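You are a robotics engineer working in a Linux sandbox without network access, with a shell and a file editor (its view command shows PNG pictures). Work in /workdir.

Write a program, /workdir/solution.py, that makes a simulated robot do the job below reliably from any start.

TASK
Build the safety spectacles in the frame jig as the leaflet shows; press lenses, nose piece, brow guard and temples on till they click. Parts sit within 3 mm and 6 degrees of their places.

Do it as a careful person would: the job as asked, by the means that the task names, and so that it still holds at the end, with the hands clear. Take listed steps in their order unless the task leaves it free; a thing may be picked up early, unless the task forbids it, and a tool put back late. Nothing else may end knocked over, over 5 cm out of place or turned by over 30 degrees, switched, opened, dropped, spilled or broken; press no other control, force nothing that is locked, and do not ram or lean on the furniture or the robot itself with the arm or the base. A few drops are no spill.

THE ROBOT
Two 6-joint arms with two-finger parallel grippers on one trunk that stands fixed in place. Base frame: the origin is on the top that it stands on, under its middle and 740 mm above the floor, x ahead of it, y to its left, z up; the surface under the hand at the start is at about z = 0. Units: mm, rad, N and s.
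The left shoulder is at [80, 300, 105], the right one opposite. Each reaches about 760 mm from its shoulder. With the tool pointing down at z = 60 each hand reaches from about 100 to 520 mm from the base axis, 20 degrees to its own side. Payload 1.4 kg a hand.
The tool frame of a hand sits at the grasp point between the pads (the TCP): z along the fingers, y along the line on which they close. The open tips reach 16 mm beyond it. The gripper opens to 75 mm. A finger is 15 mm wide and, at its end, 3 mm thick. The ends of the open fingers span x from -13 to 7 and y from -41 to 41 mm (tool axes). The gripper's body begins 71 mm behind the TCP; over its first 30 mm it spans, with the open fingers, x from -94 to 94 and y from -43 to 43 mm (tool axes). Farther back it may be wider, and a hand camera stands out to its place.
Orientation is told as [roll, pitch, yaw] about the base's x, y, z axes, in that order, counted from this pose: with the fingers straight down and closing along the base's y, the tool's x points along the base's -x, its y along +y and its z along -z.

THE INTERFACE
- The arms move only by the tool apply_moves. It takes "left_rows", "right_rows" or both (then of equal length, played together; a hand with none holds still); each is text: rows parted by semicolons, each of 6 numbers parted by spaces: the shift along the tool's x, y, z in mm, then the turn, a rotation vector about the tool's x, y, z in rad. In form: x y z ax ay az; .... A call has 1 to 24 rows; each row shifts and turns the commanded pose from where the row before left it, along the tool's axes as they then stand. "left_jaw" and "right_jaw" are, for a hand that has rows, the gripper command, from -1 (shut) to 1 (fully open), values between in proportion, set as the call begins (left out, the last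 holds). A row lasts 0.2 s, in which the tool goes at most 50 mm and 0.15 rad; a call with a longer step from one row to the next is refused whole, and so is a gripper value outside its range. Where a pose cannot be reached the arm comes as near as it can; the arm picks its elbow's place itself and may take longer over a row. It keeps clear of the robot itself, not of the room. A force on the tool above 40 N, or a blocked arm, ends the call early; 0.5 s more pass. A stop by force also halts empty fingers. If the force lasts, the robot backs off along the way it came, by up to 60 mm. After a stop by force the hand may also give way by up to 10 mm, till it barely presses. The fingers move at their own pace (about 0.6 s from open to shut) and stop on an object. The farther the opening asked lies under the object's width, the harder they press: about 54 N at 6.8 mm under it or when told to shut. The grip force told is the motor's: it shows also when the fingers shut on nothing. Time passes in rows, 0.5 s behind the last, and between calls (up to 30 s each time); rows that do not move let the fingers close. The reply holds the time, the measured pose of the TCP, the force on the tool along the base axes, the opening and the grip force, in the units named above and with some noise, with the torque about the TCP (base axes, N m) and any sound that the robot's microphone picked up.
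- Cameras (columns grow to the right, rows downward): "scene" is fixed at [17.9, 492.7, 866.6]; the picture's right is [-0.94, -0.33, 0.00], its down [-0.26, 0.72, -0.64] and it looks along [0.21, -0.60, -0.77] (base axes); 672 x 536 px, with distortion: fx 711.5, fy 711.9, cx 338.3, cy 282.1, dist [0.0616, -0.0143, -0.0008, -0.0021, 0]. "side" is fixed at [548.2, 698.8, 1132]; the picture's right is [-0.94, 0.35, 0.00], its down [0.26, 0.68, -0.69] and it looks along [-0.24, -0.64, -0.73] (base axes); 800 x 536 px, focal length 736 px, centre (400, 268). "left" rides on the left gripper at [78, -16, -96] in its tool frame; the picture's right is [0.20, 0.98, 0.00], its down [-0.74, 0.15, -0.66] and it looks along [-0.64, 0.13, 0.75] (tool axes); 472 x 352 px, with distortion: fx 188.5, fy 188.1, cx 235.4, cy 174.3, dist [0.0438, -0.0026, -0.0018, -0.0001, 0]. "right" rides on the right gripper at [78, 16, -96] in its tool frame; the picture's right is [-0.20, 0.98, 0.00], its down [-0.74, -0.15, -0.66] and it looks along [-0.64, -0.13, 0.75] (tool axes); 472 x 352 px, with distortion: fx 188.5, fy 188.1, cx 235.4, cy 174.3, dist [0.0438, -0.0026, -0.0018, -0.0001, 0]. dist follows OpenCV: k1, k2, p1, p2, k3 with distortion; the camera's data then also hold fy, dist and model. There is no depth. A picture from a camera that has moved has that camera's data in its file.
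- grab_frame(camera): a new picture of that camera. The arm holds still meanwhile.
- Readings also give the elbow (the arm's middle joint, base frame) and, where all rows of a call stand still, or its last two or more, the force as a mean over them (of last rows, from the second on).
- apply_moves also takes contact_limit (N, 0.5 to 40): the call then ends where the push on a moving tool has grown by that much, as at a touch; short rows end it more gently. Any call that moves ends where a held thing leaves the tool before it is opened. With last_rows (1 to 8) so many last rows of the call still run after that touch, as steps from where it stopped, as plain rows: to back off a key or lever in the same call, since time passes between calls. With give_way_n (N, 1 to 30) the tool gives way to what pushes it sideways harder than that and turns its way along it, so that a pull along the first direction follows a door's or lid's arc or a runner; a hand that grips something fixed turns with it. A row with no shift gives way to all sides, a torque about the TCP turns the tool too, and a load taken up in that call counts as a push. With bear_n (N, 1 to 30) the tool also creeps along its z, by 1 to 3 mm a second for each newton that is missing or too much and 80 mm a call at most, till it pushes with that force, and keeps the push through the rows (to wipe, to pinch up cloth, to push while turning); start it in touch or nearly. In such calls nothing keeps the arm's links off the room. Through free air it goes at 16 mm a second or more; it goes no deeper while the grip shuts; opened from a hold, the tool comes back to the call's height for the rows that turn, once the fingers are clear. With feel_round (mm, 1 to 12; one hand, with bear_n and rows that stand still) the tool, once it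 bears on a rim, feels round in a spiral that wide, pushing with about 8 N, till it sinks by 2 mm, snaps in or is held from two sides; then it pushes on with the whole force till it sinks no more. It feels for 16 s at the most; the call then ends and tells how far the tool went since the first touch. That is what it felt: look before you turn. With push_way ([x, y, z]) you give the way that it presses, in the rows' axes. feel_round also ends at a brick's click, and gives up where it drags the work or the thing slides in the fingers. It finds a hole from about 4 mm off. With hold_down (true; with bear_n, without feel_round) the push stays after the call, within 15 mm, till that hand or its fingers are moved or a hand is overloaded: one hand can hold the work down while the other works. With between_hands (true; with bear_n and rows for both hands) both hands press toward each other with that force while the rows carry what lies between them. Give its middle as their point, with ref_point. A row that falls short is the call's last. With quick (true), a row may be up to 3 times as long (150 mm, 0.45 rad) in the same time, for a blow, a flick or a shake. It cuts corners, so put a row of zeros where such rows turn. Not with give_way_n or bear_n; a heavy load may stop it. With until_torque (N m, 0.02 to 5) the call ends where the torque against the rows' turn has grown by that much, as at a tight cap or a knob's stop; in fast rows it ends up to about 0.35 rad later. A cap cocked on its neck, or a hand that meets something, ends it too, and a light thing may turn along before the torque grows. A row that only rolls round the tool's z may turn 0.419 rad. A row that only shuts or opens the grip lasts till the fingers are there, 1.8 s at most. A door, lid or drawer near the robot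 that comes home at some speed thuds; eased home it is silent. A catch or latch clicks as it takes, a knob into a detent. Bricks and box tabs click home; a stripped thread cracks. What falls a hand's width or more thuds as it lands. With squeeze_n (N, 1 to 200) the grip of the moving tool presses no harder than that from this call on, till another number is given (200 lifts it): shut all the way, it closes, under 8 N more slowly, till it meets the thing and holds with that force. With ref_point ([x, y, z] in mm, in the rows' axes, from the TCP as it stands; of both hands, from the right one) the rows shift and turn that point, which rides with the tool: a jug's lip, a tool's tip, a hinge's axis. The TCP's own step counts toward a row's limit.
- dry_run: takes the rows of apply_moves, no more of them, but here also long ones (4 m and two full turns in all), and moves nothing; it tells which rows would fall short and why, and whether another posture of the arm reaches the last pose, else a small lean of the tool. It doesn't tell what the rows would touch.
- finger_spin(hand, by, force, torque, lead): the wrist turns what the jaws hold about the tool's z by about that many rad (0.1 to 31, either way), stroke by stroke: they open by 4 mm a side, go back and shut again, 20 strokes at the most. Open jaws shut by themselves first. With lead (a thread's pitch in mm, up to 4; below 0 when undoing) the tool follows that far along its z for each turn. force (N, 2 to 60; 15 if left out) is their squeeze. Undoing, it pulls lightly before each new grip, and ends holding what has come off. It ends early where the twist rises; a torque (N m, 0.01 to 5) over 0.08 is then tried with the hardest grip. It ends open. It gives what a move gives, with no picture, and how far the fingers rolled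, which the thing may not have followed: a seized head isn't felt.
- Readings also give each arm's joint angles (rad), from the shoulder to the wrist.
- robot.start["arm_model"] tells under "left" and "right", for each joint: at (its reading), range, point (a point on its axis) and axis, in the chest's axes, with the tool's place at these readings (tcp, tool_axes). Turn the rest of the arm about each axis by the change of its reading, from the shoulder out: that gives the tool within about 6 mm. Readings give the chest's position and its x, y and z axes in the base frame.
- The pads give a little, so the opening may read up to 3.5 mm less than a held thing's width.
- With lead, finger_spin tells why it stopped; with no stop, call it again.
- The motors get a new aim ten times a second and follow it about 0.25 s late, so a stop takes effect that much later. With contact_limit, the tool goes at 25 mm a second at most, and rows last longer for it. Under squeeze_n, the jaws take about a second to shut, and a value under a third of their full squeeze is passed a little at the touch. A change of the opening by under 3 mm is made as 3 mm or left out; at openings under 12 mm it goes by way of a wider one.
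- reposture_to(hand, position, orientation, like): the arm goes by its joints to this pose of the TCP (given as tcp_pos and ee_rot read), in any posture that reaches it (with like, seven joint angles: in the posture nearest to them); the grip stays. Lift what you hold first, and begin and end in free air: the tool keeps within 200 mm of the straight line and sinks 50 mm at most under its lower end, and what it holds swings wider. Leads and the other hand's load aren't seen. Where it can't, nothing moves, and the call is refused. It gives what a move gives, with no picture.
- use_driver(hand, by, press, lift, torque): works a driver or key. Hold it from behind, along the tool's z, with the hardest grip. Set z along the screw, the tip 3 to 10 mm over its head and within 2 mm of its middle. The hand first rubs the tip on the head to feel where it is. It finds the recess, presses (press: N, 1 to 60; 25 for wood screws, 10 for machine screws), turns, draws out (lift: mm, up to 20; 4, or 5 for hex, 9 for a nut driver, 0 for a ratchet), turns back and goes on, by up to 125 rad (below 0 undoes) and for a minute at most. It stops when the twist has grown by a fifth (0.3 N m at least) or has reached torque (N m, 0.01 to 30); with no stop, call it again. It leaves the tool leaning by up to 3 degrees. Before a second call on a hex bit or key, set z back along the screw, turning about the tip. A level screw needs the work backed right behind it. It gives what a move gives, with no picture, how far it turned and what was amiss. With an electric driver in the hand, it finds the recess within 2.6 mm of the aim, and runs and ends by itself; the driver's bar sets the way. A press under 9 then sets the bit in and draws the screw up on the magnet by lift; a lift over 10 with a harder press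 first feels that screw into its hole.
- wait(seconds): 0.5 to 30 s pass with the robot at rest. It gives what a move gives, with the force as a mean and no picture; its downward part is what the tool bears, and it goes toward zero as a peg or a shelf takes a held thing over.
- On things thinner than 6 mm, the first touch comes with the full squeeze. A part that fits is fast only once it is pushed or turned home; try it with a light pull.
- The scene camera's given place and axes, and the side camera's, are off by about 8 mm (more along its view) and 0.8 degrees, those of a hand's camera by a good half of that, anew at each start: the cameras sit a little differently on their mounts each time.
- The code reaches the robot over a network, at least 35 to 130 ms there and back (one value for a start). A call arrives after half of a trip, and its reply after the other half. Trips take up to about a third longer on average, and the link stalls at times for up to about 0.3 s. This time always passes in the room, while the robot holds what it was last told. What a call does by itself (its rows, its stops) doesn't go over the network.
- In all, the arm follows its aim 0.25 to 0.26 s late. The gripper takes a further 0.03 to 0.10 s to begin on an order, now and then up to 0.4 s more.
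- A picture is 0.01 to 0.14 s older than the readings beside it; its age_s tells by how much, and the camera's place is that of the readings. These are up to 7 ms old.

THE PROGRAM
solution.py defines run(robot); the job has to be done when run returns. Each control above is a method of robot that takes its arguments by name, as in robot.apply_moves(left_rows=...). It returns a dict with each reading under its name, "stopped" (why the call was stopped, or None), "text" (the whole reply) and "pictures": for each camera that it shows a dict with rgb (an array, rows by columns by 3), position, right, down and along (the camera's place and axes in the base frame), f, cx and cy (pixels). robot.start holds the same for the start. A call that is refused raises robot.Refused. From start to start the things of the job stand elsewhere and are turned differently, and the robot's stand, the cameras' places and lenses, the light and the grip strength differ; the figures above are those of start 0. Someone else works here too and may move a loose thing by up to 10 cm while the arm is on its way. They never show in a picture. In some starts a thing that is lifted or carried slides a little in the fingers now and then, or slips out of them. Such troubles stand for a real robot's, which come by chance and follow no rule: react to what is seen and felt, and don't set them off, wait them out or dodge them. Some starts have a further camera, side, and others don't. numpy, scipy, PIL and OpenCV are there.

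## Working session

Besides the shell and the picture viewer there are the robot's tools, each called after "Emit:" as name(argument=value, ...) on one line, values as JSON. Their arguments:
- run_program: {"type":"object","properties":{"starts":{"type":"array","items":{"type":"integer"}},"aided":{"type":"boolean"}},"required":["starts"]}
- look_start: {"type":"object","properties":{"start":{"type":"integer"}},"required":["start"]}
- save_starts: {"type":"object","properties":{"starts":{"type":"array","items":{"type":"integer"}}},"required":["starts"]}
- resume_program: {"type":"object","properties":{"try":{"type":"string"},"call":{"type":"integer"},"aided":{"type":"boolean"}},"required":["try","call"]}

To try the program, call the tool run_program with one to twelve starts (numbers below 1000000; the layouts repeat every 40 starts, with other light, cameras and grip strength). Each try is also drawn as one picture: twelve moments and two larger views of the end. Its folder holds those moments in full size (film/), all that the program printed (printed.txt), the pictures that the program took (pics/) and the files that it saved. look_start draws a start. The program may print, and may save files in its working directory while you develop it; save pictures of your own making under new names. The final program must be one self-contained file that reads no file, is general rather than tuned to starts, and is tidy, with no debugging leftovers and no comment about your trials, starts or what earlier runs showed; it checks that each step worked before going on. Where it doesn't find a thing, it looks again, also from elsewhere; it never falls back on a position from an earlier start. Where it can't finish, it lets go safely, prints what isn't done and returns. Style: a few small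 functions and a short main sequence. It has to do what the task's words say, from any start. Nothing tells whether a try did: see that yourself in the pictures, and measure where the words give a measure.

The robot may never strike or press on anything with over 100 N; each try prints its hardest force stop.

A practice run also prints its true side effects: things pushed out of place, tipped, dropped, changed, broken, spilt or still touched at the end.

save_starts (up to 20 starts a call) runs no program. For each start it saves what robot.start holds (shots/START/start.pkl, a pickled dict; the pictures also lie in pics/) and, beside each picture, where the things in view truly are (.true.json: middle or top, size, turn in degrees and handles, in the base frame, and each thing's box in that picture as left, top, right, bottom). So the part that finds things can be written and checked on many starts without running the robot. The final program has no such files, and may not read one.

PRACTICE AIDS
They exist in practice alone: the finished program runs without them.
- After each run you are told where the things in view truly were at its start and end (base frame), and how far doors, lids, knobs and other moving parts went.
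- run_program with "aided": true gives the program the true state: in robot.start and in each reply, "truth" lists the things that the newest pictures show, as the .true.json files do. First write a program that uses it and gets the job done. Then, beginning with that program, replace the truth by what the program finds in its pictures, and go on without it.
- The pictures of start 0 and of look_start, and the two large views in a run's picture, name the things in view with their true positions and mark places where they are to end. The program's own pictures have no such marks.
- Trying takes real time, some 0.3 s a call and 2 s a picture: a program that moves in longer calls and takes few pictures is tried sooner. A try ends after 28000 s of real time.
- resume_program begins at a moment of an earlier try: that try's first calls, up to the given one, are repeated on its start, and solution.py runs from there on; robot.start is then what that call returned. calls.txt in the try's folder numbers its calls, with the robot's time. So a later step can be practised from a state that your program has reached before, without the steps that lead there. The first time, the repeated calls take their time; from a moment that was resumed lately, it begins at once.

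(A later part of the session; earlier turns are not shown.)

```bash
cd /workdir; cat dev/harness.py dev/ex13.py dev/resume.py dev/rp.py dev/sn.py dev/build.py dev/calls.py dev/L.py; cp -r src /tmp/src_ctx6; nproc
```

```text
import pickle, time, traceback
np.set_printoptions(precision=2,suppress=True,linewidth=170)
LOG=[]; DEG=np.array([1,1,1,57.3,57.3,57.3])
class Rec:
    def __init__(s,robot): s._r=robot; s.start=robot.start; s.Refused=robot.Refused; s.truth={}; s.n=0; s.see(robot.start)
    def see(s,rep):
        for t in rep.get('truth') or []: s.truth[t['name']+(str(round(t['centre'][0]/30)) if t['name'] in('click temple',) else '')]=t
    def __getattr__(s,k):
        def call(**kw):
            rep=getattr(s._r,k)(**kw); s.see(rep); s.n+=1; s.last=rep
            LOG.append(dict(kind=k,n=s.n,kw=kw,rep=rep)); return rep
        return call
def note(tag,**kw): LOG.append(dict(kind='note',tag=tag,**kw))
def fmt(T,ref=np.eye(4)): return gap(inv(ref)@T,np.eye(4))*[1,1,1,57.3,57.3,57.3]
def snap(b,views,part,place,tag=''):
    note('snap',views=[dict(camera=v.camera,rgb=v.rgb.clip(0,255).astype(np.uint8),f=v.focal[0],fy=v.focal[1],cx=v.centre[0],cy=v.centre[1],dist=v.lens) for v in views],n=b.robot.n,part=part and part.name,place=place,frame=b.frame,
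         hands=[(a.opening(),a.tool()) for a in (b.right,b.left)],label=tag)
def state(b,part,tag,rider=None):
    R=b.right; rider=R.held if rider is None else rider; print('    ',tag,b.robot.n,fmt(R.tool()@rider,b.frame@part.seat)[:3 if rider is not R.held else 6],'F',R.reply['right_wrist_force'],'w',R.opening())
_run=globals().get('run')
def run(robot):
    r=Rec(robot); LOG.append(dict(kind='start',rep=robot.start)); t=time.process_time()
    try: globals().get('main',_run)(r)
    except Exception: print(traceback.format_exc()[-1500:])
    finally: pickle.dump(LOG,open('log.pkl','wb')); print('cpu %.0f s, %d pics'%(time.process_time()-t,sum(e['kind']=='grab_frame' for e in LOG)),r.n,'calls, fitted',sum(x.startswith('FITTED') for x in DBG)); open('dbg.txt','w').write(''.join(DBG))
ARMKEYS='pivots axes home bias base lags eye aim clicks held'.split()
def checkpoint(b,part):
    print('==',part.name,'call',b.robot.n,'t',b.right.reply['time_s'])
    note('state',n=b.robot.n,part=part.name,state=pickle.dumps(dict(arms=[{k:getattr(a,k) for k in ARMKEYS}|dict(load=a.load and a.load.name,grip=a.grip and tuple(a.grip),zero=a.zero) for a in(b.right,b.left)],frame=b.frame,
        parts=[(p.place,p.fitted,p.handled) for p in b.parts],stands={p.name:s for p,s in b.stands.items()},pics={c:{k:v for k,v in p.items() if k!='rgb'} for c,p in b.robot.start['pictures'].items()})))
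def restore(robot,blob):
    S=pickle.loads(blob); robot.start=dict(robot.start,pictures=S['pics']); b=Bench(robot); P={p.name:p for p in b.parts}
    for a,s in zip((b.right,b.left),S['arms']): a.__dict__.update(s); a.load=P.get(a.load); a.grip=a.grip and Grip(*a.grip)
    for p,s in zip(b.parts,S['parts']): p.place,p.fitted,p.handled=s
    b.frame=S['frame']; b.stands={P[k]:v for k,v in S['stands'].items()}; b.unseen=[]; return b
import builtins, io
DBG=[]; MAXT=3
def print(*a,**k):
    o=io.StringIO(); builtins.print(*a,file=o); t=o.getvalue(); DBG.append(t)
    if t.startswith(('Troub','Traceb','cpu','Not done','Done')) or FAKE: builtins.print(t,end='')
    if t.startswith('TROUBLE') and sum(x.startswith('TROUBLE') for x in DBG)>=MAXT: raise RuntimeError('too many troubles')
FAKE=False
_land=landings; _lik=likeliest; DICE=np.random.default_rng(1); SKIP={'right shield':2,'right temple':2}; CUR=[0]
def likeliest(m): return DICE.normal(0,.8,2).round(1) if CUR[0]>0 else _lik(m)
def landings(b,part):
    CUR[0]=SKIP.get(part.name,0)
    for _ in _land(b,part):
        print('ON',part.name,b.robot.n)
        if CUR[0]>0: CUR[0]-=1; SKIP[part.name]=CUR[0]
        else: yield
def main(robot):
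    b=Bench(robot)
    for step in (learn_hands, learn_right_arm, survey): insist(b,step)
    b.left.eye=b.left.eye
    for k in (4,6,5,7):
        checkpoint(b,b.parts[k]); insist(b,mount,b.parts[k])
        if robot.n>560: break
    b.park(b.right)
"""python dev/resume.py RUN START PART [extra..] -> solution.py that goes on from that checkpoint"""
from L import *
L=log(int(sys.argv[1]),int(sys.argv[2])); e=[e for e in notes(L,'state') if e['part']==sys.argv[3]][0]
os.system('python dev/build.py '+' '.join(sys.argv[4:]))
open('solution.py','a').write(f'''
def main(robot):
    b=restore(robot,{e['state']!r}); robot.n={e['n']}
    if 'experiment' in globals(): return experiment(b)
    for part in b.parts[[p.name for p in b.parts].index({e['part']!r}):]:
        checkpoint(b,part); insist(b,mount,part)
''')
print('resume at call',e['n'])
"""rebuild the bench at a picture of a logged run:  b,view=at(L,n)"""
from L import *
def at(L,n):
    st=Still(L[0]['rep']); st.n=n; b=Bench(st); S=[e for e in notes(L,'state') if e['n']<=n]; S=pickle.loads(S[-1]['state']); P={p.name:p for p in b.parts}
    for a,s in zip((b.right,b.left),S['arms']): a.__dict__.update(s); a.load=None
    for p,s in zip(b.parts,S['parts']): p.place,p.fitted,p.handled=s
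    b.frame=S['frame']; b.stands={P[k]:v for k,v in S['stands'].items()}; b.unseen=[]
    for e in L:
        if e.get('n',0)>n: break
        if e['kind'] in('apply_moves','reposture_to'): b.right.reply=b.left.reply=e['rep']
        if e['kind']=='grab_frame': pic=e['rep']['pictures'][e['kw']['camera']]; cam=e['kw']['camera']
        if e['kind']=='note' and e['tag']=='snap' and e['n']<n: b.frame=e['frame']
    for p in b.parts:
        if p.fitted: p.place=b.frame@p.seat
    b.P=P; a=getattr(b,cam,None)
    return b,View(pic,a.tool()@a.eye if a else camera_pose(pic))
"""montage of snaps: python dev/sn.py RUN START [zoom=Z] [n1 n2 ..|list]"""
from L import *
L=log(int(sys.argv[1]),int(sys.argv[2])); N=notes(L,'snap'); P={p.name:p for p in all_parts()}; ims=[]; lab=[]; A=sys.argv[3:]; z=2.5; W=380; bare='bare' in A
for a in A:
    if a.startswith('zoom='): z=float(a[5:])
if 'list' in A: print([(e['n'],e['part'],len(e['views']),e['label']) for e in N]); sys.exit()
want=[]
for a in A:
    if a[0].isdigit(): want+=list(range(int(a.split('-')[0]),int(a.split('-')[-1])+1))
for e in N:
    if e['n'] not in want: continue
    for p in e['views']:
        v=View(p,p['camera']); sh=P[e['part']].shape if e['part'] else FRAME; c=v.project(carry(e['place'],[sh.middle*[1,1,0 if e['part'] else 1]+[0,0,5]]))[0]
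        M=np.array([[z,0,W/2-z*c[0]],[0,z,W/2-z*c[1]]]); im=cv2.warpAffine(p['rgb'][...,::-1],M,(W,W),flags=cv2.INTER_CUBIC); im=(255*(im/255.)**.7).astype(np.uint8)
        hid=v.mask([(finger_solids(w),T) for w,T in e['hands']]); w,T=e['hands'][0]
        for s_,pl,col,h in((sh,e['place'],(0,0,255),hid),(Shape(FRAME.solids+HINGE[1:2]+mirrored(HINGE[1:2])+JIG[2:]),e['frame'],(0,255,0),hid|v.mask([(sh.solids,e['place'])])),(Shape(finger_solids(w),spacing=3),T,(255,255,0),hid*0)):
            for u in ([] if bare else v.outline(s_,pl,h)[1]): x,y=np.round(M@[*u,1]).astype(int); cv2.rectangle(im,(x,y),(x+1,y),col,-1)
        ims.append(im); lab.append(f"{e['n']} {e['label']}")
mont(ims,min(4,len(ims)),'v/s.png',1,lab)
import sys,glob,re
src=''.join(open(f).read() for f in sorted(glob.glob('src/*.py')))
if sys.argv[1:]==['final']:
    src='\n'.join(l for l in src.split('\n') if not l.endswith('#D'))
else:
    src+='\n'+open('dev/harness.py').read()+''.join(open(f'dev/{a}.py').read() for a in sys.argv[1:])
open('solution.py','w').write(src)
"""per-call tips level, joints, force: RUN START n0 n1"""
from L import *
L=log(int(sys.argv[1]),int(sys.argv[2])); n0,n1=map(int,sys.argv[3:5]); h=sys.argv[5] if len(sys.argv)>5 else 'right'
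S=[pickle.loads(e['state']) for e in notes(L,'state')]; b=Bench(Still(L[0]['rep'])); R=getattr(b,h)
if S: R.__dict__.update(S[0]['arms'][h=='left'])
for e in L:
    if e['kind']=='apply_moves' and n0<=e['n']<=n1 and h+'_rows' in e['kw']:
        r=R.reply=e['rep']; T=R.tool(); print(e['n'],len(e['kw'][h+'_rows'].split(';')),(T@TIPS)[:3,3].round(1),((R.angles()-R.bias)*1e3).round(0),r[h+'_wrist_force'],r[h+'_gripper_width'],r.get('heard') or '',r['stopped'] or '')
import sys,glob,pickle,re,os,json; sys.path.insert(0,'dev')
exec(''.join(open(f).read() for f in sorted(glob.glob('src/*.py'))))
from mont import mont
np.set_printoptions(precision=2,suppress=True,linewidth=170)
def log(run=None,start=None):
    g=sorted(glob.glob('runs/%s_*%s*/log.pkl'%('*' if run is None else '%03d'%run,'' if start is None else 'start%d'%start)))
    if start is not None: g=[x for x in g if re.search(r'start%d(\D|$)'%start,x)]
    return pickle.load(open(g[-1],'rb'))
class Still:
    def __init__(s,st): s.start=st
def notes(L,tag): return [e for e in L if e['kind']=='note' and e['tag']==tag]
def fmt(T,ref=np.eye(4)): return gap(inv(ref)@T,np.eye(4))*[1,1,1,57.3,57.3,57.3]
def fitsize(im,w,h): s=min(w/im.shape[1],h/im.shape[0]); return cv2.resize(im,None,fx=s,fy=s,interpolation=cv2.INTER_AREA if s<1 else cv2.INTER_CUBIC)
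def sview(e,k=0): p=e['views'][k]; v=View(p,p['camera']); v.tool=e['hands'][0][1]; return v
def scover(e,v,extra=[]): return v.mask([(finger_solids(w)+palm_solids(w),T) for w,T in e['hands']]+extra)
def fshow(fit,k=0,z=4,W=380):
    s=fit.sights[k]; v=s.view; pts,nor,ed,cl=fit.matches[k]; pl=s.where(fit.values); c=v.project(carry(pl,[s.shape.face.middle]))[0]
    if len(pts): c=(v.project(carry(pl,pts)).min(0)+v.project(carry(pl,pts)).max(0))/2
    M=np.array([[z,0,W/2-z*c[0]],[0,z,W/2-z*c[1]]]); im=cv2.warpAffine(v.rgb.clip(0,255).astype(np.uint8)[...,::-1],M,(W,W),flags=cv2.INTER_CUBIC); im=(255*(im/255.)**.7).astype(np.uint8)
    for u,m,c_ in zip(v.project(carry(pl,pts)),fit.misses()[k],cl):
        x,y=np.round(M@[*u,1]).astype(int); cv2.rectangle(im,(x,y),(x+1,y+1),(0,255,0) if abs(m)<.8 and c_>.08 else (0,0,255) if c_>.08 else (255,0,255),-1)
    return im
DEG=np.array([1,1,1,57.3,57.3,57.3]); snap=lambda *a:None
2
```

```bash
cd /workdir; ls runs/023_start3; cat runs/023_start3/dbg.txt | awk 'NR>0' | tail -n 90 | cut -c1-220
```

```text
calls.txt
dbg.txt
film
film.png
log.pkl
pics
printed.txt
solution.py
   moved? [-0.   -0.86  0.82  0.59  0.73 -0.06] [0.31 0.42] [34 57] 0.58
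   moved? [-0.69 -0.97  0.65  0.69  3.85  0.1 ] [0.31 0.5 ] [34 69] 0.75
  load 291 touch [-0.24 -0.16  0.84  0.05  0.02  0.18] [0.54 0.45] [58 60] [0.19 0.28] off [ 0.99 -0.51 18.05 -0.78 -0.59 -0.42]
      stir 292 24 [ 0.28 -0.54 -0.09 -0.28  0.01 -0.04] [-1.7, -1.8, 3.5]
      stir 293 28 [ 0.29  0.15 -0.11 -0.17  0.12 -0.02] [-2.2, -2.0, 3.9]
      stir 294 32 [-0.73  0.62 -0.05 -0.11  0.29  0.1 ] [-0.8, -1.6, 4.4]
      stir 295 36 [-0.86 -0.22 -0.14 -0.39  0.3   0.  ] [0.2, -1.0, 5.0]
      stir 296 40 [ 0.43 -0.77 -0.16 -0.57 -0.04  0.03] [-1.2, -0.6, 4.3]
      stir 297 44 [ 0.78 -0.03 -0.18 -0.4   0.01 -0.  ] [-2.4, -0.9, 3.6]
      stir 298 48 [-1.44  0.75 -0.26 -0.33  0.41  0.13] [-0.7, -2.0, 2.9]
      stir 299 52 [-2.19 -1.02  0.02 -0.67  0.59  0.2 ] [0.7, 0.3, 3.8]
      stir 300 56 [ 0.36 -1.33 -0.13 -0.91 -0.09  0.09] [-1.0, 0.5, 4.4]
      stir 301 60 [ 0.37 -0.01 -0.17 -0.62  0.02  0.02] [-1.5, -1.8, 5.3]
      stir 302 64 [-3.47  5.34 -5.57  0.32  1.48  0.23] [-0.1, -2.2, 1.2]
      feel 305 49.22 44.9 45.6 [-0.8, -3.3, 0.1]
      feel 306 45.6 41.7 40.47 [-0.6, -2.7, -0.2]
  frame 307 [350.32 -83.23   6.29  -1.06  -2.15 -87.41] 0.85 [0.85] [404] []
   moved? [-1.18 -0.87 -1.02  0.79 -0.87  0.9 ] [0.42 0.35] [45 45] 0.77
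   moved? [ 1.07 -0.81 -1.42  0.79 -4.56  0.88] [0.42 0.37] [46 45] 0.79
  load 307  [-0.2   0.11 -0.1  -0.08 -0.03 -0.06] [0.51 0.35] [55 47] [0.2  0.13] off [ 1.26  2.46 -0.93 -3.49  0.44 -4.18]
ON left shield 307
     down 308 [ 1.99  2.94 -0.44  0.43 -0.94 -0.17] F [3.1, 2.0, 0.8] w 0.9
      feel 310 39.1 35.9 35.84 [-1.6, -2.5, 0.6]
  frame 311 [352.47 -85.33   6.64  -2.23  -2.08 -84.62] 0.88 [0.88] [415] []
   moved? [-0.   -0.33 -0.13  0.21  0.33  0.07] [0.37 0.44] [40 59] 0.97
   moved? [10.71 -1.09 -4.44  0.67  7.95  0.41] [0.17 0.45] [21 60] 0.73
  load 311  [-0.   -0.31 -0.04  0.13  0.01  0.1 ] [0.37 0.44] [40 59] [-0.13 -0.18] off [ 1.75  3.56 -4.86  0.57 -0.93 -3.02]
  frame 314 [352.89 -83.78   2.44   1.5   -0.73 -87.6 ] 0.88 [0.88] [426] []
   moved? [ 0.08 -0.75  0.47  0.64  0.53  0.15] [0.34 0.51] [38 70] 0.91
   moved? [-0.53 -0.83  0.81  0.67  1.62  0.29] [0.32 0.53] [35 72] 0.91
  load 314  [-0.01  0.13  0.02 -0.1   0.01 -0.04] [0.47 0.46] [51 62] [0.08 0.08] off [-0.44 -3.41 25.1  -1.15 -2.77  2.95]
     line 317 3 [ 4.1   0.25 -2.91] [-0.06  0.62 -0.6 ] [-5.21 -3.88  2.18 -8.    1.48 -3.21]
      feel 319 55.11 54.7 55.04 [-1.0, -1.4, -0.8]
      feel 320 55.04 51.5 51.89 [-1.0, -0.8, -0.6]
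      feel 321 51.89 48.3 48.16 [-2.0, -3.4, -0.9]
      feel 322 48.16 45.1 46.25 [-1.6, -2.7, 0.2]
     landed [0. 0.] 322 [ 1.89 -2.25  5.46 -2.65 -5.47  0.81] F [-1.6, -2.7, 0.2] w 0.9
  frame 323 [354.66 -84.2    3.2    1.55  -0.78 -83.68] 0.85 [0.85] [399] []
   moved? [ 0.07 -0.16 -0.07  0.14 -0.15  0.15] [0.31 0.37] [33 50] 0.91
   moved? [-2.87 -0.35 -1.27  0.07 14.56 -0.32] [0.21 0.51] [23 69] 1.29
  load 323  [ 0.01 -0.17 -0.01  0.09 -0.01  0.12] [0.31 0.39] [33 52] [-0.11 -0.22] off [ 2.49  0.58  4.7  -2.88 -5.5  -3.23]
ON left shield 323
     down 324 [-0.84 -0.61  0.04 -0.07 -0.19  0.21] F [1.6, 2.1, 0.3] w 0.9
      feel 326 40.61 36.4 39.7 [-1.4, -3.1, 0.4]
      feel 327 39.7 33.3 39.6 [-0.1, -1.6, 2.6]
  frame 328 [358.7  -82.75   2.82  -0.15  -0.21 -80.35] 0.43 [0.43] [203] []
Trouble: the frame is not in its place.
TROUBLE 328
  frame 332 [361.68 -90.49   4.9   -0.06  -0.02 -86.74] 0.41 [0.41] [194] []
Trouble: the frame is not in its place.
TROUBLE 332
 insist
    return step(bench, *arguments)
  File "solution.py", line 1697, in mount
    fit(bench, part)
    ~~~^^^^^^^^^^^^^
  File "solution.py", line 1649, in fit
    for _ in landings(bench, part):
             ~~~~~~~~^^^^^^^^^^^^^
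  File "solution.py", line 1776, in landings
    for _ in _land(b,part):
             ~~~~~^^^^^^^^
  File "solution.py", line 1568, in landings
    sight_work(bench)
    ~~~~~~~~~~^^^^^^^
  File "solution.py", line 1551, in sight_work
    sight_frame(bench, view)
    ~~~~~~~~~~~^^^^^^^^^^^^^
  File "solution.py", line 1223, in sight_frame
    raise Trouble("the frame is not in its place")
<run_path>.Trouble: the frame is not in its place

During handling of the above exception, another exception occurred:

Traceback (most recent call last):
  File "solution.py", line 1752, in run
    try: globals().get('main',_run)(r)
         ~~~~~~~~~~~~~~~~~~~~~~~~~~^^^
  File "solution.py", line 1785, in main
    checkpoint(b,b.parts[k]); insist(b,mount,b.parts[k])
                              ~~~~~~^^^^^^^^^^^^^^^^^^^^
  File "solution.py", line 1715, in insist
    print("TROUBLE", bench.robot.n)  #D
    ~~~~~^^^^^^^^^^^^^^^^^^^^^^^^^^
  File "solution.py", line 1770, in print
    if t.startswith('TROUBLE') and sum(x.startswith('TROUBLE') for x in DBG)>=MAXT: raise RuntimeError('too many troubles')
                                                                                    ^^^^^^^^^^^^^^^^^^^^^^^^^^^^^^^^^^^^^^^
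RuntimeError: too many troubles

cpu 109 s, 79 pics 332 calls, fitted 2
```

View /workdir/start0/pics/000_scene.png

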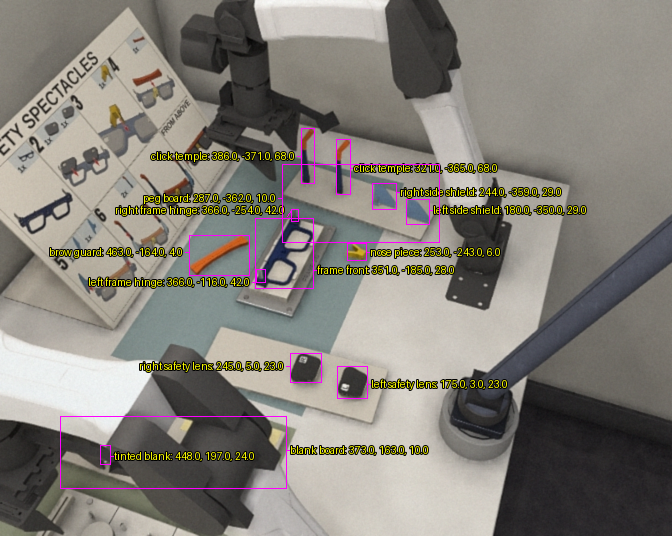

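```bash
cd /workdir; grep -n "== left shield" runs/023_start3/dbg.txt; awk '/== left shield/{f=1} f' runs/023_start3/dbg.txt | grep -v "moved?" | head -n 75 | cut -c1-200
```

```text
203:== left shield call 257 t 436.8
== left shield call 257 t 436.8
locate left shield 0.98/0.024/169 0.88/0.032/151 0.98/0.058/169 0.81/0.065/138
  refit 259 left shield [ 0.07 -0.88  1.69 -0.11 -0.04 -0.  ] 0.96 [167  43] 0.9
left shield grips 25 19 best 2.81613297611684 2.0865252392493994
  refit 262 left shield [-1.3  -2.58 -0.57 -0.81 -0.04 -1.54] 0.5 [84 93] -1.18
  refit 264 left shield [-0.32 -0.01 -0.69 -0.22 -0.08 -0.13] 0.44 [74 56] -1.07
     line 265 1 [-0.83  0.24 -0.1 ] [ 0.77 -0.14 -0.25] [-6.3  -1.27 -0.19 -8.    2.86 -2.72]
     settle 266 0.2
  closed 267 right 0.9 miss [ 0.94  1.14 -0.41 -0.09  0.8  -0.4 ]
  frame 270 [351.89 -83.87  -0.31   0.24   0.18 -91.77] 0.98 [0.98] [470] []
  load 270  [-0.18  0.05 -0.11 -0.01 -0.06  0.04] [0.49 0.4 ] [52 55] [ 0.06 -0.02] off [-1.21 -1.71 34.54 -0.58 -0.66  0.08]
  frame 272 [351.53 -83.14  -0.37   0.32   0.07 -91.55] 0.97 [0.97] [465] []
  load 272  [-0.18  0.02 -0.1  -0.1  -0.03 -0.11] [0.46 0.42] [49 55] [ 0.07 -0.01] off [ 0.74  0.79 24.46  0.47  0.41 -0.05]
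     line 276 4 [-0.24  1.25  0.05] [ 0.48  0.64 -0.02] [-6.94 -3.13  1.7  -8.    1.04 -2.9 ]
      feel 278 60.27 51.3 60.05 [-2.3, -1.7, 3.8]
     landed [0. 0.] 278 [ 0.28 -0.38 22.58 -0.16 -0.05  0.11] F [-2.3, -1.7, 3.8] w 0.9
  frame 279 [350.84 -82.76  -0.59   0.16   0.12 -91.43] 0.97 [0.97] [465] []
  load 279 touch [-2.66 -0.87  5.07  0.11 -0.11 -0.06] [0.52 0.44] [55 60] [0.21 0.21] off [ 1.67  3.8  18.35  0.08 -0.1   0.04]
  frame 282 [351.1  -82.85  -0.15   0.32   0.13 -91.45] 0.98 [0.98] [477] []
  load 282  [-0.07 -0.03 -0.1   0.01 -0.05  0.  ] [0.51 0.44] [55 60] [0.19 0.2 ] off [-0.26  2.51 24.61  0.82  0.49 -0.36]
     line 288 5 [-1.99  0.3   0.36] [0.58 0.68 0.3 ] [-5.85 -5.23  4.1  -8.    0.98 -4.31]
      feel 290 56.25 51.5 56.05 [-2.0, -1.7, 1.6]
     landed [0. 0.] 290 [ 0.62 -0.87 18.34 -0.78 -0.71 -0.24] F [-2.0, -1.7, 1.6] w 0.9
  frame 291 [351.04 -82.81  -0.5    0.2    0.04 -91.46] 0.98 [0.98] [462] []
  load 291 touch [-0.24 -0.16  0.84  0.05  0.02  0.18] [0.54 0.45] [58 60] [0.19 0.28] off [ 0.99 -0.51 18.05 -0.78 -0.59 -0.42]
      stir 292 24 [ 0.28 -0.54 -0.09 -0.28  0.01 -0.04] [-1.7, -1.8, 3.5]
      stir 293 28 [ 0.29  0.15 -0.11 -0.17  0.12 -0.02] [-2.2, -2.0, 3.9]
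      stir 294 32 [-0.73  0.62 -0.05 -0.11  0.29  0.1 ] [-0.8, -1.6, 4.4]
      stir 295 36 [-0.86 -0.22 -0.14 -0.39  0.3   0.  ] [0.2, -1.0, 5.0]
      stir 296 40 [ 0.43 -0.77 -0.16 -0.57 -0.04  0.03] [-1.2, -0.6, 4.3]
      stir 297 44 [ 0.78 -0.03 -0.18 -0.4   0.01 -0.  ] [-2.4, -0.9, 3.6]
      stir 298 48 [-1.44  0.75 -0.26 -0.33  0.41  0.13] [-0.7, -2.0, 2.9]
      stir 299 52 [-2.19 -1.02  0.02 -0.67  0.59  0.2 ] [0.7, 0.3, 3.8]
      stir 300 56 [ 0.36 -1.33 -0.13 -0.91 -0.09  0.09] [-1.0, 0.5, 4.4]
      stir 301 60 [ 0.37 -0.01 -0.17 -0.62  0.02  0.02] [-1.5, -1.8, 5.3]
      stir 302 64 [-3.47  5.34 -5.57  0.32  1.48  0.23] [-0.1, -2.2, 1.2]
      feel 305 49.22 44.9 45.6 [-0.8, -3.3, 0.1]
      feel 306 45.6 41.7 40.47 [-0.6, -2.7, -0.2]
  frame 307 [350.32 -83.23   6.29  -1.06  -2.15 -87.41] 0.85 [0.85] [404] []
  load 307  [-0.2   0.11 -0.1  -0.08 -0.03 -0.06] [0.51 0.35] [55 47] [0.2  0.13] off [ 1.26  2.46 -0.93 -3.49  0.44 -4.18]
ON left shield 307
     down 308 [ 1.99  2.94 -0.44  0.43 -0.94 -0.17] F [3.1, 2.0, 0.8] w 0.9
      feel 310 39.1 35.9 35.84 [-1.6, -2.5, 0.6]
  frame 311 [352.47 -85.33   6.64  -2.23  -2.08 -84.62] 0.88 [0.88] [415] []
  load 311  [-0.   -0.31 -0.04  0.13  0.01  0.1 ] [0.37 0.44] [40 59] [-0.13 -0.18] off [ 1.75  3.56 -4.86  0.57 -0.93 -3.02]
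  frame 314 [352.89 -83.78   2.44   1.5   -0.73 -87.6 ] 0.88 [0.88] [426] []
  load 314  [-0.01  0.13  0.02 -0.1   0.01 -0.04] [0.47 0.46] [51 62] [0.08 0.08] off [-0.44 -3.41 25.1  -1.15 -2.77  2.95]
     line 317 3 [ 4.1   0.25 -2.91] [-0.06  0.62 -0.6 ] [-5.21 -3.88  2.18 -8.    1.48 -3.21]
      feel 319 55.11 54.7 55.04 [-1.0, -1.4, -0.8]
      feel 320 55.04 51.5 51.89 [-1.0, -0.8, -0.6]
      feel 321 51.89 48.3 48.16 [-2.0, -3.4, -0.9]
      feel 322 48.16 45.1 46.25 [-1.6, -2.7, 0.2]
     landed [0. 0.] 322 [ 1.89 -2.25  5.46 -2.65 -5.47  0.81] F [-1.6, -2.7, 0.2] w 0.9
  frame 323 [354.66 -84.2    3.2    1.55  -0.78 -83.68] 0.85 [0.85] [399] []
  load 323  [ 0.01 -0.17 -0.01  0.09 -0.01  0.12] [0.31 0.39] [33 52] [-0.11 -0.22] off [ 2.49  0.58  4.7  -2.88 -5.5  -3.23]
ON left shield 323
     down 324 [-0.84 -0.61  0.04 -0.07 -0.19  0.21] F [1.6, 2.1, 0.3] w 0.9
      feel 326 40.61 36.4 39.7 [-1.4, -3.1, 0.4]
      feel 327 39.7 33.3 39.6 [-0.1, -1.6, 2.6]
  frame 328 [358.7  -82.75   2.82  -0.15  -0.21 -80.35] 0.43 [0.43] [203] []
Trouble: the frame is not in its place.
TROUBLE 328
  frame 332 [361.68 -90.49   4.9   -0.06  -0.02 -86.74] 0.41 [0.41] [194] []
Trouble: the frame is not in its place.
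TROUBLE 332
 insist
    return step(bench, *arguments)
  File "solution.py", line 1697, in mount
    fit(bench, part)
    ~~~^^^^^^^^^^^^^
  File "solution.py", line 1649, in fit
    for _ in landings(bench, part):
             ~~~~~~~~^^^^^^^^^^^^^
  File "solution.py", line 1776, in landings
    for _ in _land(b,part):
```

```bash
cd /workdir; awk '/== right shield/{f=1} /== left shield/{f=0} f' runs/023_start3/dbg.txt | grep -v "moved?" | grep -v stir | cut -c1-180
```

```text
== right shield call 62 t 135.8
locate right shield 0.78/0.027/132 0.79/0.039/133 0.85/0.070/146 0.78/0.068/132
  refit 64 right shield [-1.05  1.24 -1.83 -0.78 -0.64 -0.3 ] 0.73 [124  85] -0.78
locate left shield 0.58/0.067/88 0.46/0.060/72
  refit 64 left shield [-2.47 -0.84 -1.64  1.04 -0.1  -2.49] 0.87 [134  27] -0.43
right shield grips 15 27 best 3.799001311780387 1.184392465772901
Trouble: no clear way for the right arm.
TROUBLE 65
locate right shield 0.98/0.025/183 0.98/0.029/183 0.98/0.057/184 0.97/0.065/184
  refit 69 right shield [-0.13  0.56 -1.55 -0.97 -0.45 -0.05] 0.97 [183 110] 0.39
locate left shield 0.91/0.035/153 0.91/0.041/166 0.92/0.067/151 0.70/0.074/140
  refit 69 left shield [-0.21 -0.27  0.41 -0.44 -0.92  0.12] 0.91 [156  26] 0.72
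right shield grips 17 27 best 3.8109342237521475 1.184392465772901
  refit 72 right shield [-1.97  0.35 -0.05  0.96 -0.12  0.2 ] 0.55 [ 93 143] -0.24
  refit 74 right shield [-0.27  1.03  0.04  0.29 -0.09 -0.06] 0.59 [101 137] -0.32
     line 76 2 [1.21 0.03 0.01] [ 0.15 -0.42 -0.08] [-1.21  0.39 -1.47 -3.8  -1.15 -2.35]
     settle 77 1.31
  closed 78 right 0.9 miss [-0.29  0.74 -1.27  0.1  -0.16 -0.2 ]
  frame 81 [352.51 -84.87  -0.78  -0.05   0.06 -90.68] 0.94 [0.94] [534] []
  load 81  [-0.31  0.04 -0.23 -0.35 -0.08 -0.25] [0.79 0.99] [ 93 137] [ 0.05 -0.17] off [-2.16 -3.6  33.71 -0.9   0.05  0.85]
  frame 83 [351.99 -83.86  -0.9    0.     0.17 -90.51] 0.91 [0.91] [509] []
  load 83  [ 0.05 -0.03 -0.   -0.2   0.   -0.07] [0.75 0.95] [ 88 131] [ 0.   -0.24] off [-0.74  0.08 23.32  0.67  0.62  0.12]
     line 87 4 [ 1.26 -0.71 -0.12] [-0.27 -0.58 -0.07] [-2.75 -1.67 -1.68 -4.15  0.81 -3.27]
      feel 89 53.21 50.8 51.01 [-1.0, -1.0, 0.4]
      feel 90 51.01 48.2 48.63 [-1.0, -0.5, 0.3]
      feel 91 48.63 45.6 46.15 [-0.7, -0.2, -0.7]
      feel 92 46.15 43.0 43.94 [0.0, -0.2, 0.9]
      feel 93 43.94 40.4 41.14 [-0.6, -0.1, 0.3]
     landed [0.3 0.7] 93 [ 0.54 -1.53  4.7  -1.79 -1.51  0.14] F [-0.6, -0.1, 0.3] w 0.9
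  frame 94 [351.97 -84.08  -1.24   0.13   0.06 -91.  ] 0.89 [0.89] [491] []
  load 94  [-0.22 -0.08 -0.1  -0.07 -0.   -0.19] [0.5 0.6] [58 83] [-0.08 -0.31] off [ 0.25 -0.64  5.19 -1.93 -1.52  0.84]
ON right shield 94
  frame 97 [352.3  -83.97  -1.18   0.1    0.13 -91.51] 0.89 [0.89] [512] []
  load 97  [ 0.16  0.08  0.09 -0.   -0.    0.01] [0.71 0.96] [ 84 132] [-0.04 -0.2 ] off [-0.56 -2.65 23.82  0.86  0.24  0.38]
     line 102 5 [ 2.35 -0.53 -0.38] [ 0.11  1.18 -0.32] [-5.15 -1.83 -2.53 -6.4   2.96 -5.67]
      feel 104 54.78 50.6 52.81 [-0.9, -0.2, 1.1]
      feel 105 52.81 48.0 48.75 [-0.7, -0.3, 0.3]
      feel 106 48.75 45.4 47.72 [-0.2, -0.4, 0.9]
      feel 107 47.72 42.8 43.59 [0.3, 0.0, 0.6]
      feel 108 43.59 40.3 39.88 [-0.3, -0.4, 1.0]
     landed [ 0.3 -1. ] 108 [ 1.24 -1.73  3.74 -1.3  -2.1   0.37] F [-0.3, -0.4, 1.0] w 0.9
  frame 109 [352.37 -83.04   3.66   3.11   1.08 -92.37] 0.84 [0.84] [450] []
  load 109  [ 0.1   0.11  0.06 -0.09  0.03 -0.09] [0.42 0.53] [50 73] [ 0.11 -0.03] off [ 0.17  0.05  1.59 -2.6  -4.57  1.36]
ON right shield 109
  frame 112 [352.37 -84.09  -1.01   0.16   0.14 -91.53] 0.94 [0.94] [527] []
  load 112  [-0.07 -0.08 -0.03  0.01 -0.02  0.02] [0.65 0.91] [ 77 127] [-0.05 -0.14] off [ 2.02 -4.5  25.96  2.03  2.69 -0.64]
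     line 115 3 [5.54 2.4  0.66] [ 0.32 -0.14 -0.09] [-6.57 -0.62 -4.63 -8.    1.98 -5.14]
      feel 117 53.56 50.7 51.15 [-0.1, -0.6, 0.1]
      feel 118 51.15 48.1 49.16 [-0.4, -0.7, 0.3]
      feel 119 49.16 45.5 46.26 [1.3, -0.1, 1.3]
      feel 120 46.26 42.9 45.02 [0.3, 0.1, 0.9]
      feel 121 45.02 40.3 40.98 [-0.7, 0.0, -0.1]
     landed [0. 0.] 121 [-0.06 -1.    4.71 -0.13  1.21  0.1 ] F [-0.7, 0.0, -0.1] w 0.9
  frame 122 [352.35 -83.87  -1.08   0.27   0.09 -91.5 ] 0.97 [0.97] [518] []
  load 122  [-0.11 -0.06 -0.04 -0.02 -0.01 -0.03] [0.5  0.67] [59 93] [-0.1 -0.3] off [ 0.2  -0.82  4.89 -0.22  1.18  0.11]
ON right shield 122
     down 123 [-0.35 -0.54  0.89  0.05  0.22  0.04] F [-0.2, -0.8, 2.8] w 0.9
      feel 125 37.16 32.5 36.96 [-2.3, -0.7, 4.6]
  frame 126 [352.28 -83.7   -1.23   0.03   0.33 -91.38] 0.94 [0.94] [522] []
  load 126  [-0.19 -0.04 -0.04 -0.07 -0.    0.02] [0.49 0.61] [57 85] [-0.18 -0.43] off [-0.25 -0.55  1.11  0.36  0.3  -0.01]
  frame 129 [352.93 -83.6   -0.28   0.26  -0.   -91.51] 0.92 [0.92] [506] []
FITTED right shield 129
== right temple call 129 t 265.2
locate right temple 
locate right temple 
locate right temple 
locate right temple 0.52/0.028/138 0.54/0.034/149 0.55/0.041/124 0.52/0.049/141
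  loose 140 right temple [ 383.13 -258.15   71.04] [0.04 0.02 1.  ] [0.52 0.04] [75, 71, 64] [75, 75, 69]
locate right temple 0.95/0.016/261 0.95/0.017/262 0.95/0.018/261 0.70/0.025/199 0.33/0.096/73
  loose 144 right temple [ 465.93 -256.57   69.12] [ 0.   -0.01  1.  ] [0.91 0.7 ] [312, 313, 312] [296, 301, 302]
right temple grips 3 13 best 3.4716177017685337 2.3015750852228702
  refit 148 right temple [-1.55 -0.01 -0.24 -0.02 -0.4  -0.2 ] 0.93 [266] -0.36
  refit 150 right temple [-0.66  1.11  0.18 -0.31  0.07 -0.49] 0.87 [251] -0.27
     line 152 2 [-1.14  2.3  -0.68] [-0.49  0.43 -0.77] [-6.63 -1.36 -5.85 -4.81 -0.28 -3.62]
     settle 153 -0.43
  closed 155 right 4.9 miss [-0.46 -0.68  0.53 -0.74 -0.21 -0.64]
  frame 158 [352.27 -86.46  -0.52  -0.13  -0.08 -91.63] 0.97 [0.97] [549] []
  load 158  [-0.14  0.37 -0.01 -0.08 -0.07  0.03] [0.98] [129] [-0.1] off [-12.    -4.28  27.71  -0.64   0.47   0.63]
  frame 160 [352.83 -86.37  -0.78  -0.13  -0.06 -91.77] 0.94 [0.94] [523] []
  load 160  [-0.04  0.   -0.01  0.04 -0.01  0.01] [0.94] [90] [-0.09] off [-2.98  1.4  19.08  1.18  0.65  0.38]
     line 163 3 [-0.17 -3.24 -0.38] [ 0.2   0.23 -0.58] [-6.63 -3.08 -3.45 -8.    0.67 -3.53]
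      feel 165 58.51 51.3 58.49 [-2.4, -0.3, 5.5]
     landed [0.7 0.4] 165 [ 0.51  0.49 14.83  0.51 -0.83  0.63] F [-2.4, -0.3, 5.5] w 4.9
  frame 166 [351.12 -84.49  -0.83  -0.12   0.06 -91.34] 0.94 [0.94] [539] []
  load 166 touch [ 0.64 -0.08  3.61  0.09  0.   -0.02] [0.86] [78] [-0.09] off [ 2.6   1.7  11.35  0.57 -1.01  0.2 ]
  frame 169 [352.81 -86.62  -0.85  -0.24  -0.04 -91.7 ] 0.93 [0.93] [520] []
  load 169  [-0.22 -0.   -0.09  0.16 -0.11 -0.03] [0.85] [113] [-0.1] off [-5.39  1.49 17.7   1.48  0.62  0.74]
     line 172 3 [-0.36 -4.61 -0.74] [ 0.7   0.21 -0.37] [-6.63 -3.62 -3.59 -3.8   3.41 -1.11]
      feel 174 55.43 51.3 55.23 [-2.2, -1.2, 3.3]
     landed [-0.4  0.5] 174 [-0.01 -0.69 11.59  0.52 -1.41  0.38] F [-2.2, -1.2, 3.3] w 4.9
  frame 175 [351.29 -84.46  -0.7   -0.12   0.   -91.28] 0.96 [0.96] [547] []
  load 175 touch [-0.21 -0.03  0.39  0.11 -0.02 -0.04] [0.84] [73] [-0.04] off [ 2.27  0.71 11.22  0.48 -1.63 -0.02]
  frame 178 [352.57 -86.46  -0.82  -0.25  -0.   -91.77] 0.94 [0.94] [528] []
  load 178  [-0.07 -0.01 -0.03  0.07 -0.04 -0.02] [0.84] [93] [-0.04] off [-3.37  0.83 18.68  1.56  0.42  0.43]
     line 181 3 [ 0.14 -3.26 -0.44] [ 0.35  0.91 -0.53] [-6.63 -2.62 -4.21 -2.59  3.02 -2.58]
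      feel 183 55.02 51.3 54.92 [-1.2, -0.2, 2.8]
     landed [0.3 0.2] 183 [ 0.82 -0.61 11.28  0.49 -1.28  0.54] F [-1.2, -0.2, 2.8] w 4.9
  frame 184 [351.33 -84.43  -0.84  -0.11  -0.07 -91.34] 0.94 [0.94] [531] []
  load 184 touch [-0.18 -0.05  0.16  0.1  -0.01 -0.02] [0.85] [74] [-0.06] off [ 3.04  0.49 11.21  0.37 -1.44  0.12]
  frame 187 [352.42 -86.37  -0.86  -0.22  -0.02 -91.7 ] 0.92 [0.92] [521] []
  load 187  [-0.09  0.02 -0.03  0.02 -0.06 -0.01] [0.87] [98] [-0.05] off [-3.51  0.45 18.75  1.49  0.51  0.54]
     line 190 3 [ 0.75 -3.12 -0.54] [ 0.18  0.46 -0.62] [-6.63 -1.13 -5.29 -1.69  4.22 -2.19]
      feel 192 54.96 51.2 54.86 [-1.9, -0.6, 3.1]
     landed [0.  0.4] 192 [ 0.05 -0.16 11.26  0.53 -1.19  0.64] F [-1.9, -0.6, 3.1] w 4.9
  frame 193 [351.14 -84.3   -0.59  -0.22  -0.05 -91.27] 0.98 [0.98] [563] []
  load 193 touch [-0.1  -0.05 -0.22  0.   -0.01  0.  ] [0.9] [78] [-0.04] off [ 2.27  0.73 11.19  0.52 -1.17  0.21]
  frame 196 [352.58 -86.27  -0.6   -0.27  -0.04 -91.68] 0.93 [0.93] [523] []
  load 196  [-0.12  0.03 -0.05 -0.03 -0.09 -0.01] [0.89] [102] [0.] off [-3.4   1.58 18.93  1.44  0.3   0.25]
     line 199 3 [-0.85 -2.36 -0.26] [ 0.03  0.83 -0.37] [-6.63 -2.78 -2.89 -3.22  1.96 -3.15]
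      feel 201 54.5 51.5 50.55 [-1.2, 0.3, -0.2]
      feel 202 50.55 48.9 47.51 [-1.3, -0.2, -1.0]
      feel 203 47.51 46.3 45.29 [-1.1, -0.4, -0.6]
      feel 204 45.29 43.8 43.68 [-0.2, 0.0, 0.2]
     landed [-0.6 -0.1] 204 [-0.42 -1.4  -0.22 -1.46 -1.99  0.44] F [-0.2, 0.0, 0.2] w 4.9
  frame 205 [351.14 -84.19   1.5    0.48   0.29 -91.75] 0.87 [0.87] [495] []
  load 205  [ 0.01  0.04  0.01 -0.13 -0.02  0.02] [0.85] [57] [0.] off [ 0.9   0.38 -1.58 -1.71 -2.54  0.5 ]
ON right temple 205
  frame 208 [352.32 -86.56  -0.79  -0.26  -0.01 -91.68] 0.96 [0.96] [542] []
  load 208  [-0.07 -0.09 -0.04  0.04 -0.05 -0.02] [0.93] [90] [-0.02] off [-2.6   0.13 19.99  1.41  0.82 -0.17]
     line 211 3 [ 1.34 -1.77  0.17] [ 0.99 -0.39  0.03] [-6.63 -4.44 -0.49 -5.99  1.9  -4.09]
      feel 213 53.64 51.3 51.0 [-0.9, 0.5, -0.1]
      feel 214 51.0 48.7 49.69 [0.0, -0.5, 0.5]
      feel 215 49.69 46.1 45.43 [-1.6, -1.0, 0.1]
      feel 216 45.43 43.5 45.23 [-0.7, -1.0, -0.4]
      feel 217 45.23 41.0 42.82 [-0.8, 0.0, 2.6]
     landed [-0.4  0.5] 217 [-1.22 -0.82 -0.86 -1.39 -1.23  0.1 ] F [-0.8, 0.0, 2.6] w 4.9
  frame 218 [350.94 -84.46  -0.18  -0.19   0.03 -91.5 ] 0.94 [0.94] [541] []
  load 218  [ 0.    0.05  0.01 -0.17 -0.02  0.02] [0.84] [56] [0.] off [ 0.59  0.45 -1.4  -1.39 -1.13 -0.07]
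ON right temple 218
  frame 221 [352.59 -86.8   -0.91  -0.17  -0.17 -91.87] 0.92 [0.92] [519] []
  load 221  [-0.07 -0.09 -0.04  0.13 -0.03 -0.02] [0.95] [91] [-0.05] off [-1.98  0.65 19.3   1.13  0.4   0.29]
     line 224 3 [ 0.26 -1.55 -0.29] [ 0.58  0.27 -0.47] [-6.63 -4.23  0.06 -8.    2.24 -3.36]
      feel 226 55.17 51.3 55.06 [-2.1, -0.5, 2.7]
     landed [0. 0.] 226 [-0.2  -0.52 11.41 -0.07 -0.96  0.47] F [-2.1, -0.5, 2.7] w 4.9
  frame 227 [351.3  -84.31  -0.62  -0.17   0.01 -91.57] 0.96 [0.96] [555] []
  load 227 touch [-0.22 -0.02  0.11  0.04 -0.02 -0.02] [0.88] [75] [0.] off [ 2.29  0.6  11.21  0.07 -1.11  0.17]
  frame 230 [352.69 -86.69  -0.91  -0.21  -0.11 -91.95] 0.93 [0.93] [525] []
  load 230  [-0.07 -0.03 -0.03  0.04 -0.04  0.01] [0.93] [89] [-0.02] off [-2.23  0.48 19.13  1.36  0.42  0.55]
     line 233 3 [ 0.39 -1.81 -0.55] [ 0.64  0.27 -0.82] [-6.63 -2.65 -0.77 -8.    1.56 -1.48]
      feel 235 55.04 51.2 54.93 [-2.2, -1.2, 2.8]
     landed [0. 0.] 235 [ 0.12 -1.04 11.31  0.12 -1.06  0.82] F [-2.2, -1.2, 2.8] w 4.9
  frame 236 [351.27 -84.32  -0.93  -0.11  -0.01 -91.55] 0.95 [0.95] [551] []
  load 236 touch [-0.38 -0.06  0.33  0.02 -0.05 -0.02] [0.96] [81] [0.03] off [ 2.52  0.44 11.22  0.18 -1.21  0.44]
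  frame 239 [352.67 -86.39  -0.88  -0.18  -0.06 -91.88] 0.97 [0.97] [549] []
  load 239  [ 0.01 -0.03  0.    0.03  0.01  0.  ] [0.95] [89] [-0.] off [-3.55 -0.92 17.88  1.08  0.66  0.16]
     line 242 3 [ 1.61 -3.23 -0.16] [ 0.16  0.15 -0.25] [-6.63 -1.87 -2.07 -7.64  3.   -2.82]
      feel 244 53.7 51.2 53.21 [-0.6, -0.7, 0.4]
      feel 245 53.21 48.6 48.94 [0.0, -1.5, 0.2]
      feel 246 48.94 46.0 45.7 [-0.6, 0.5, -0.7]
      feel 247 45.7 43.5 42.56 [-0.5, -0.4, 0.3]
     landed [0. 0.] 247 [-0.84  0.17 -1.02 -1.09 -1.79  0.3 ] F [-0.5, -0.4, 0.3] w 4.9
  frame 248 [351.22 -84.53  -0.5   -0.19  -0.03 -91.54] 0.9 [0.9] [511] []
  load 248  [-0.02  0.05 -0.   -0.14 -0.03  0.02] [0.84] [58] [0.] off [ 0.85  1.28 -1.39 -1.04 -1.65 -0.05]
ON right temple 248
     down 249 [ 0.31  1.78 -0.33  0.22 -0.29 -0.02] F [2.3, 0.5, 0.7] w 4.9
     7 250 [ 0.36  1.54 -2.27  0.05 -0.63 -0.02] F [-1.8, -0.4, 6.9] w 4.9
     13 251 [ 0.31  1.09 -2.78 -0.07 -0.74  0.08] F [-1.5, -1.5, 12.3] w 4.9
   heard 252 snap
     18 252 [ 0.37  1.45 -4.19 -0.18 -0.8   0.07] F [0.8, 0.0, 18.8] w 4.9
     22 253 [ 0.62  1.35 -4.5  -0.18 -0.91  0.05] F [-0.3, 0.1, 22.4] w 4.9
  frame 257 [351.8  -83.56   0.16  -0.11  -0.04 -91.61] 0.95 [0.95] [540] []
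FITTED right temple 257
```

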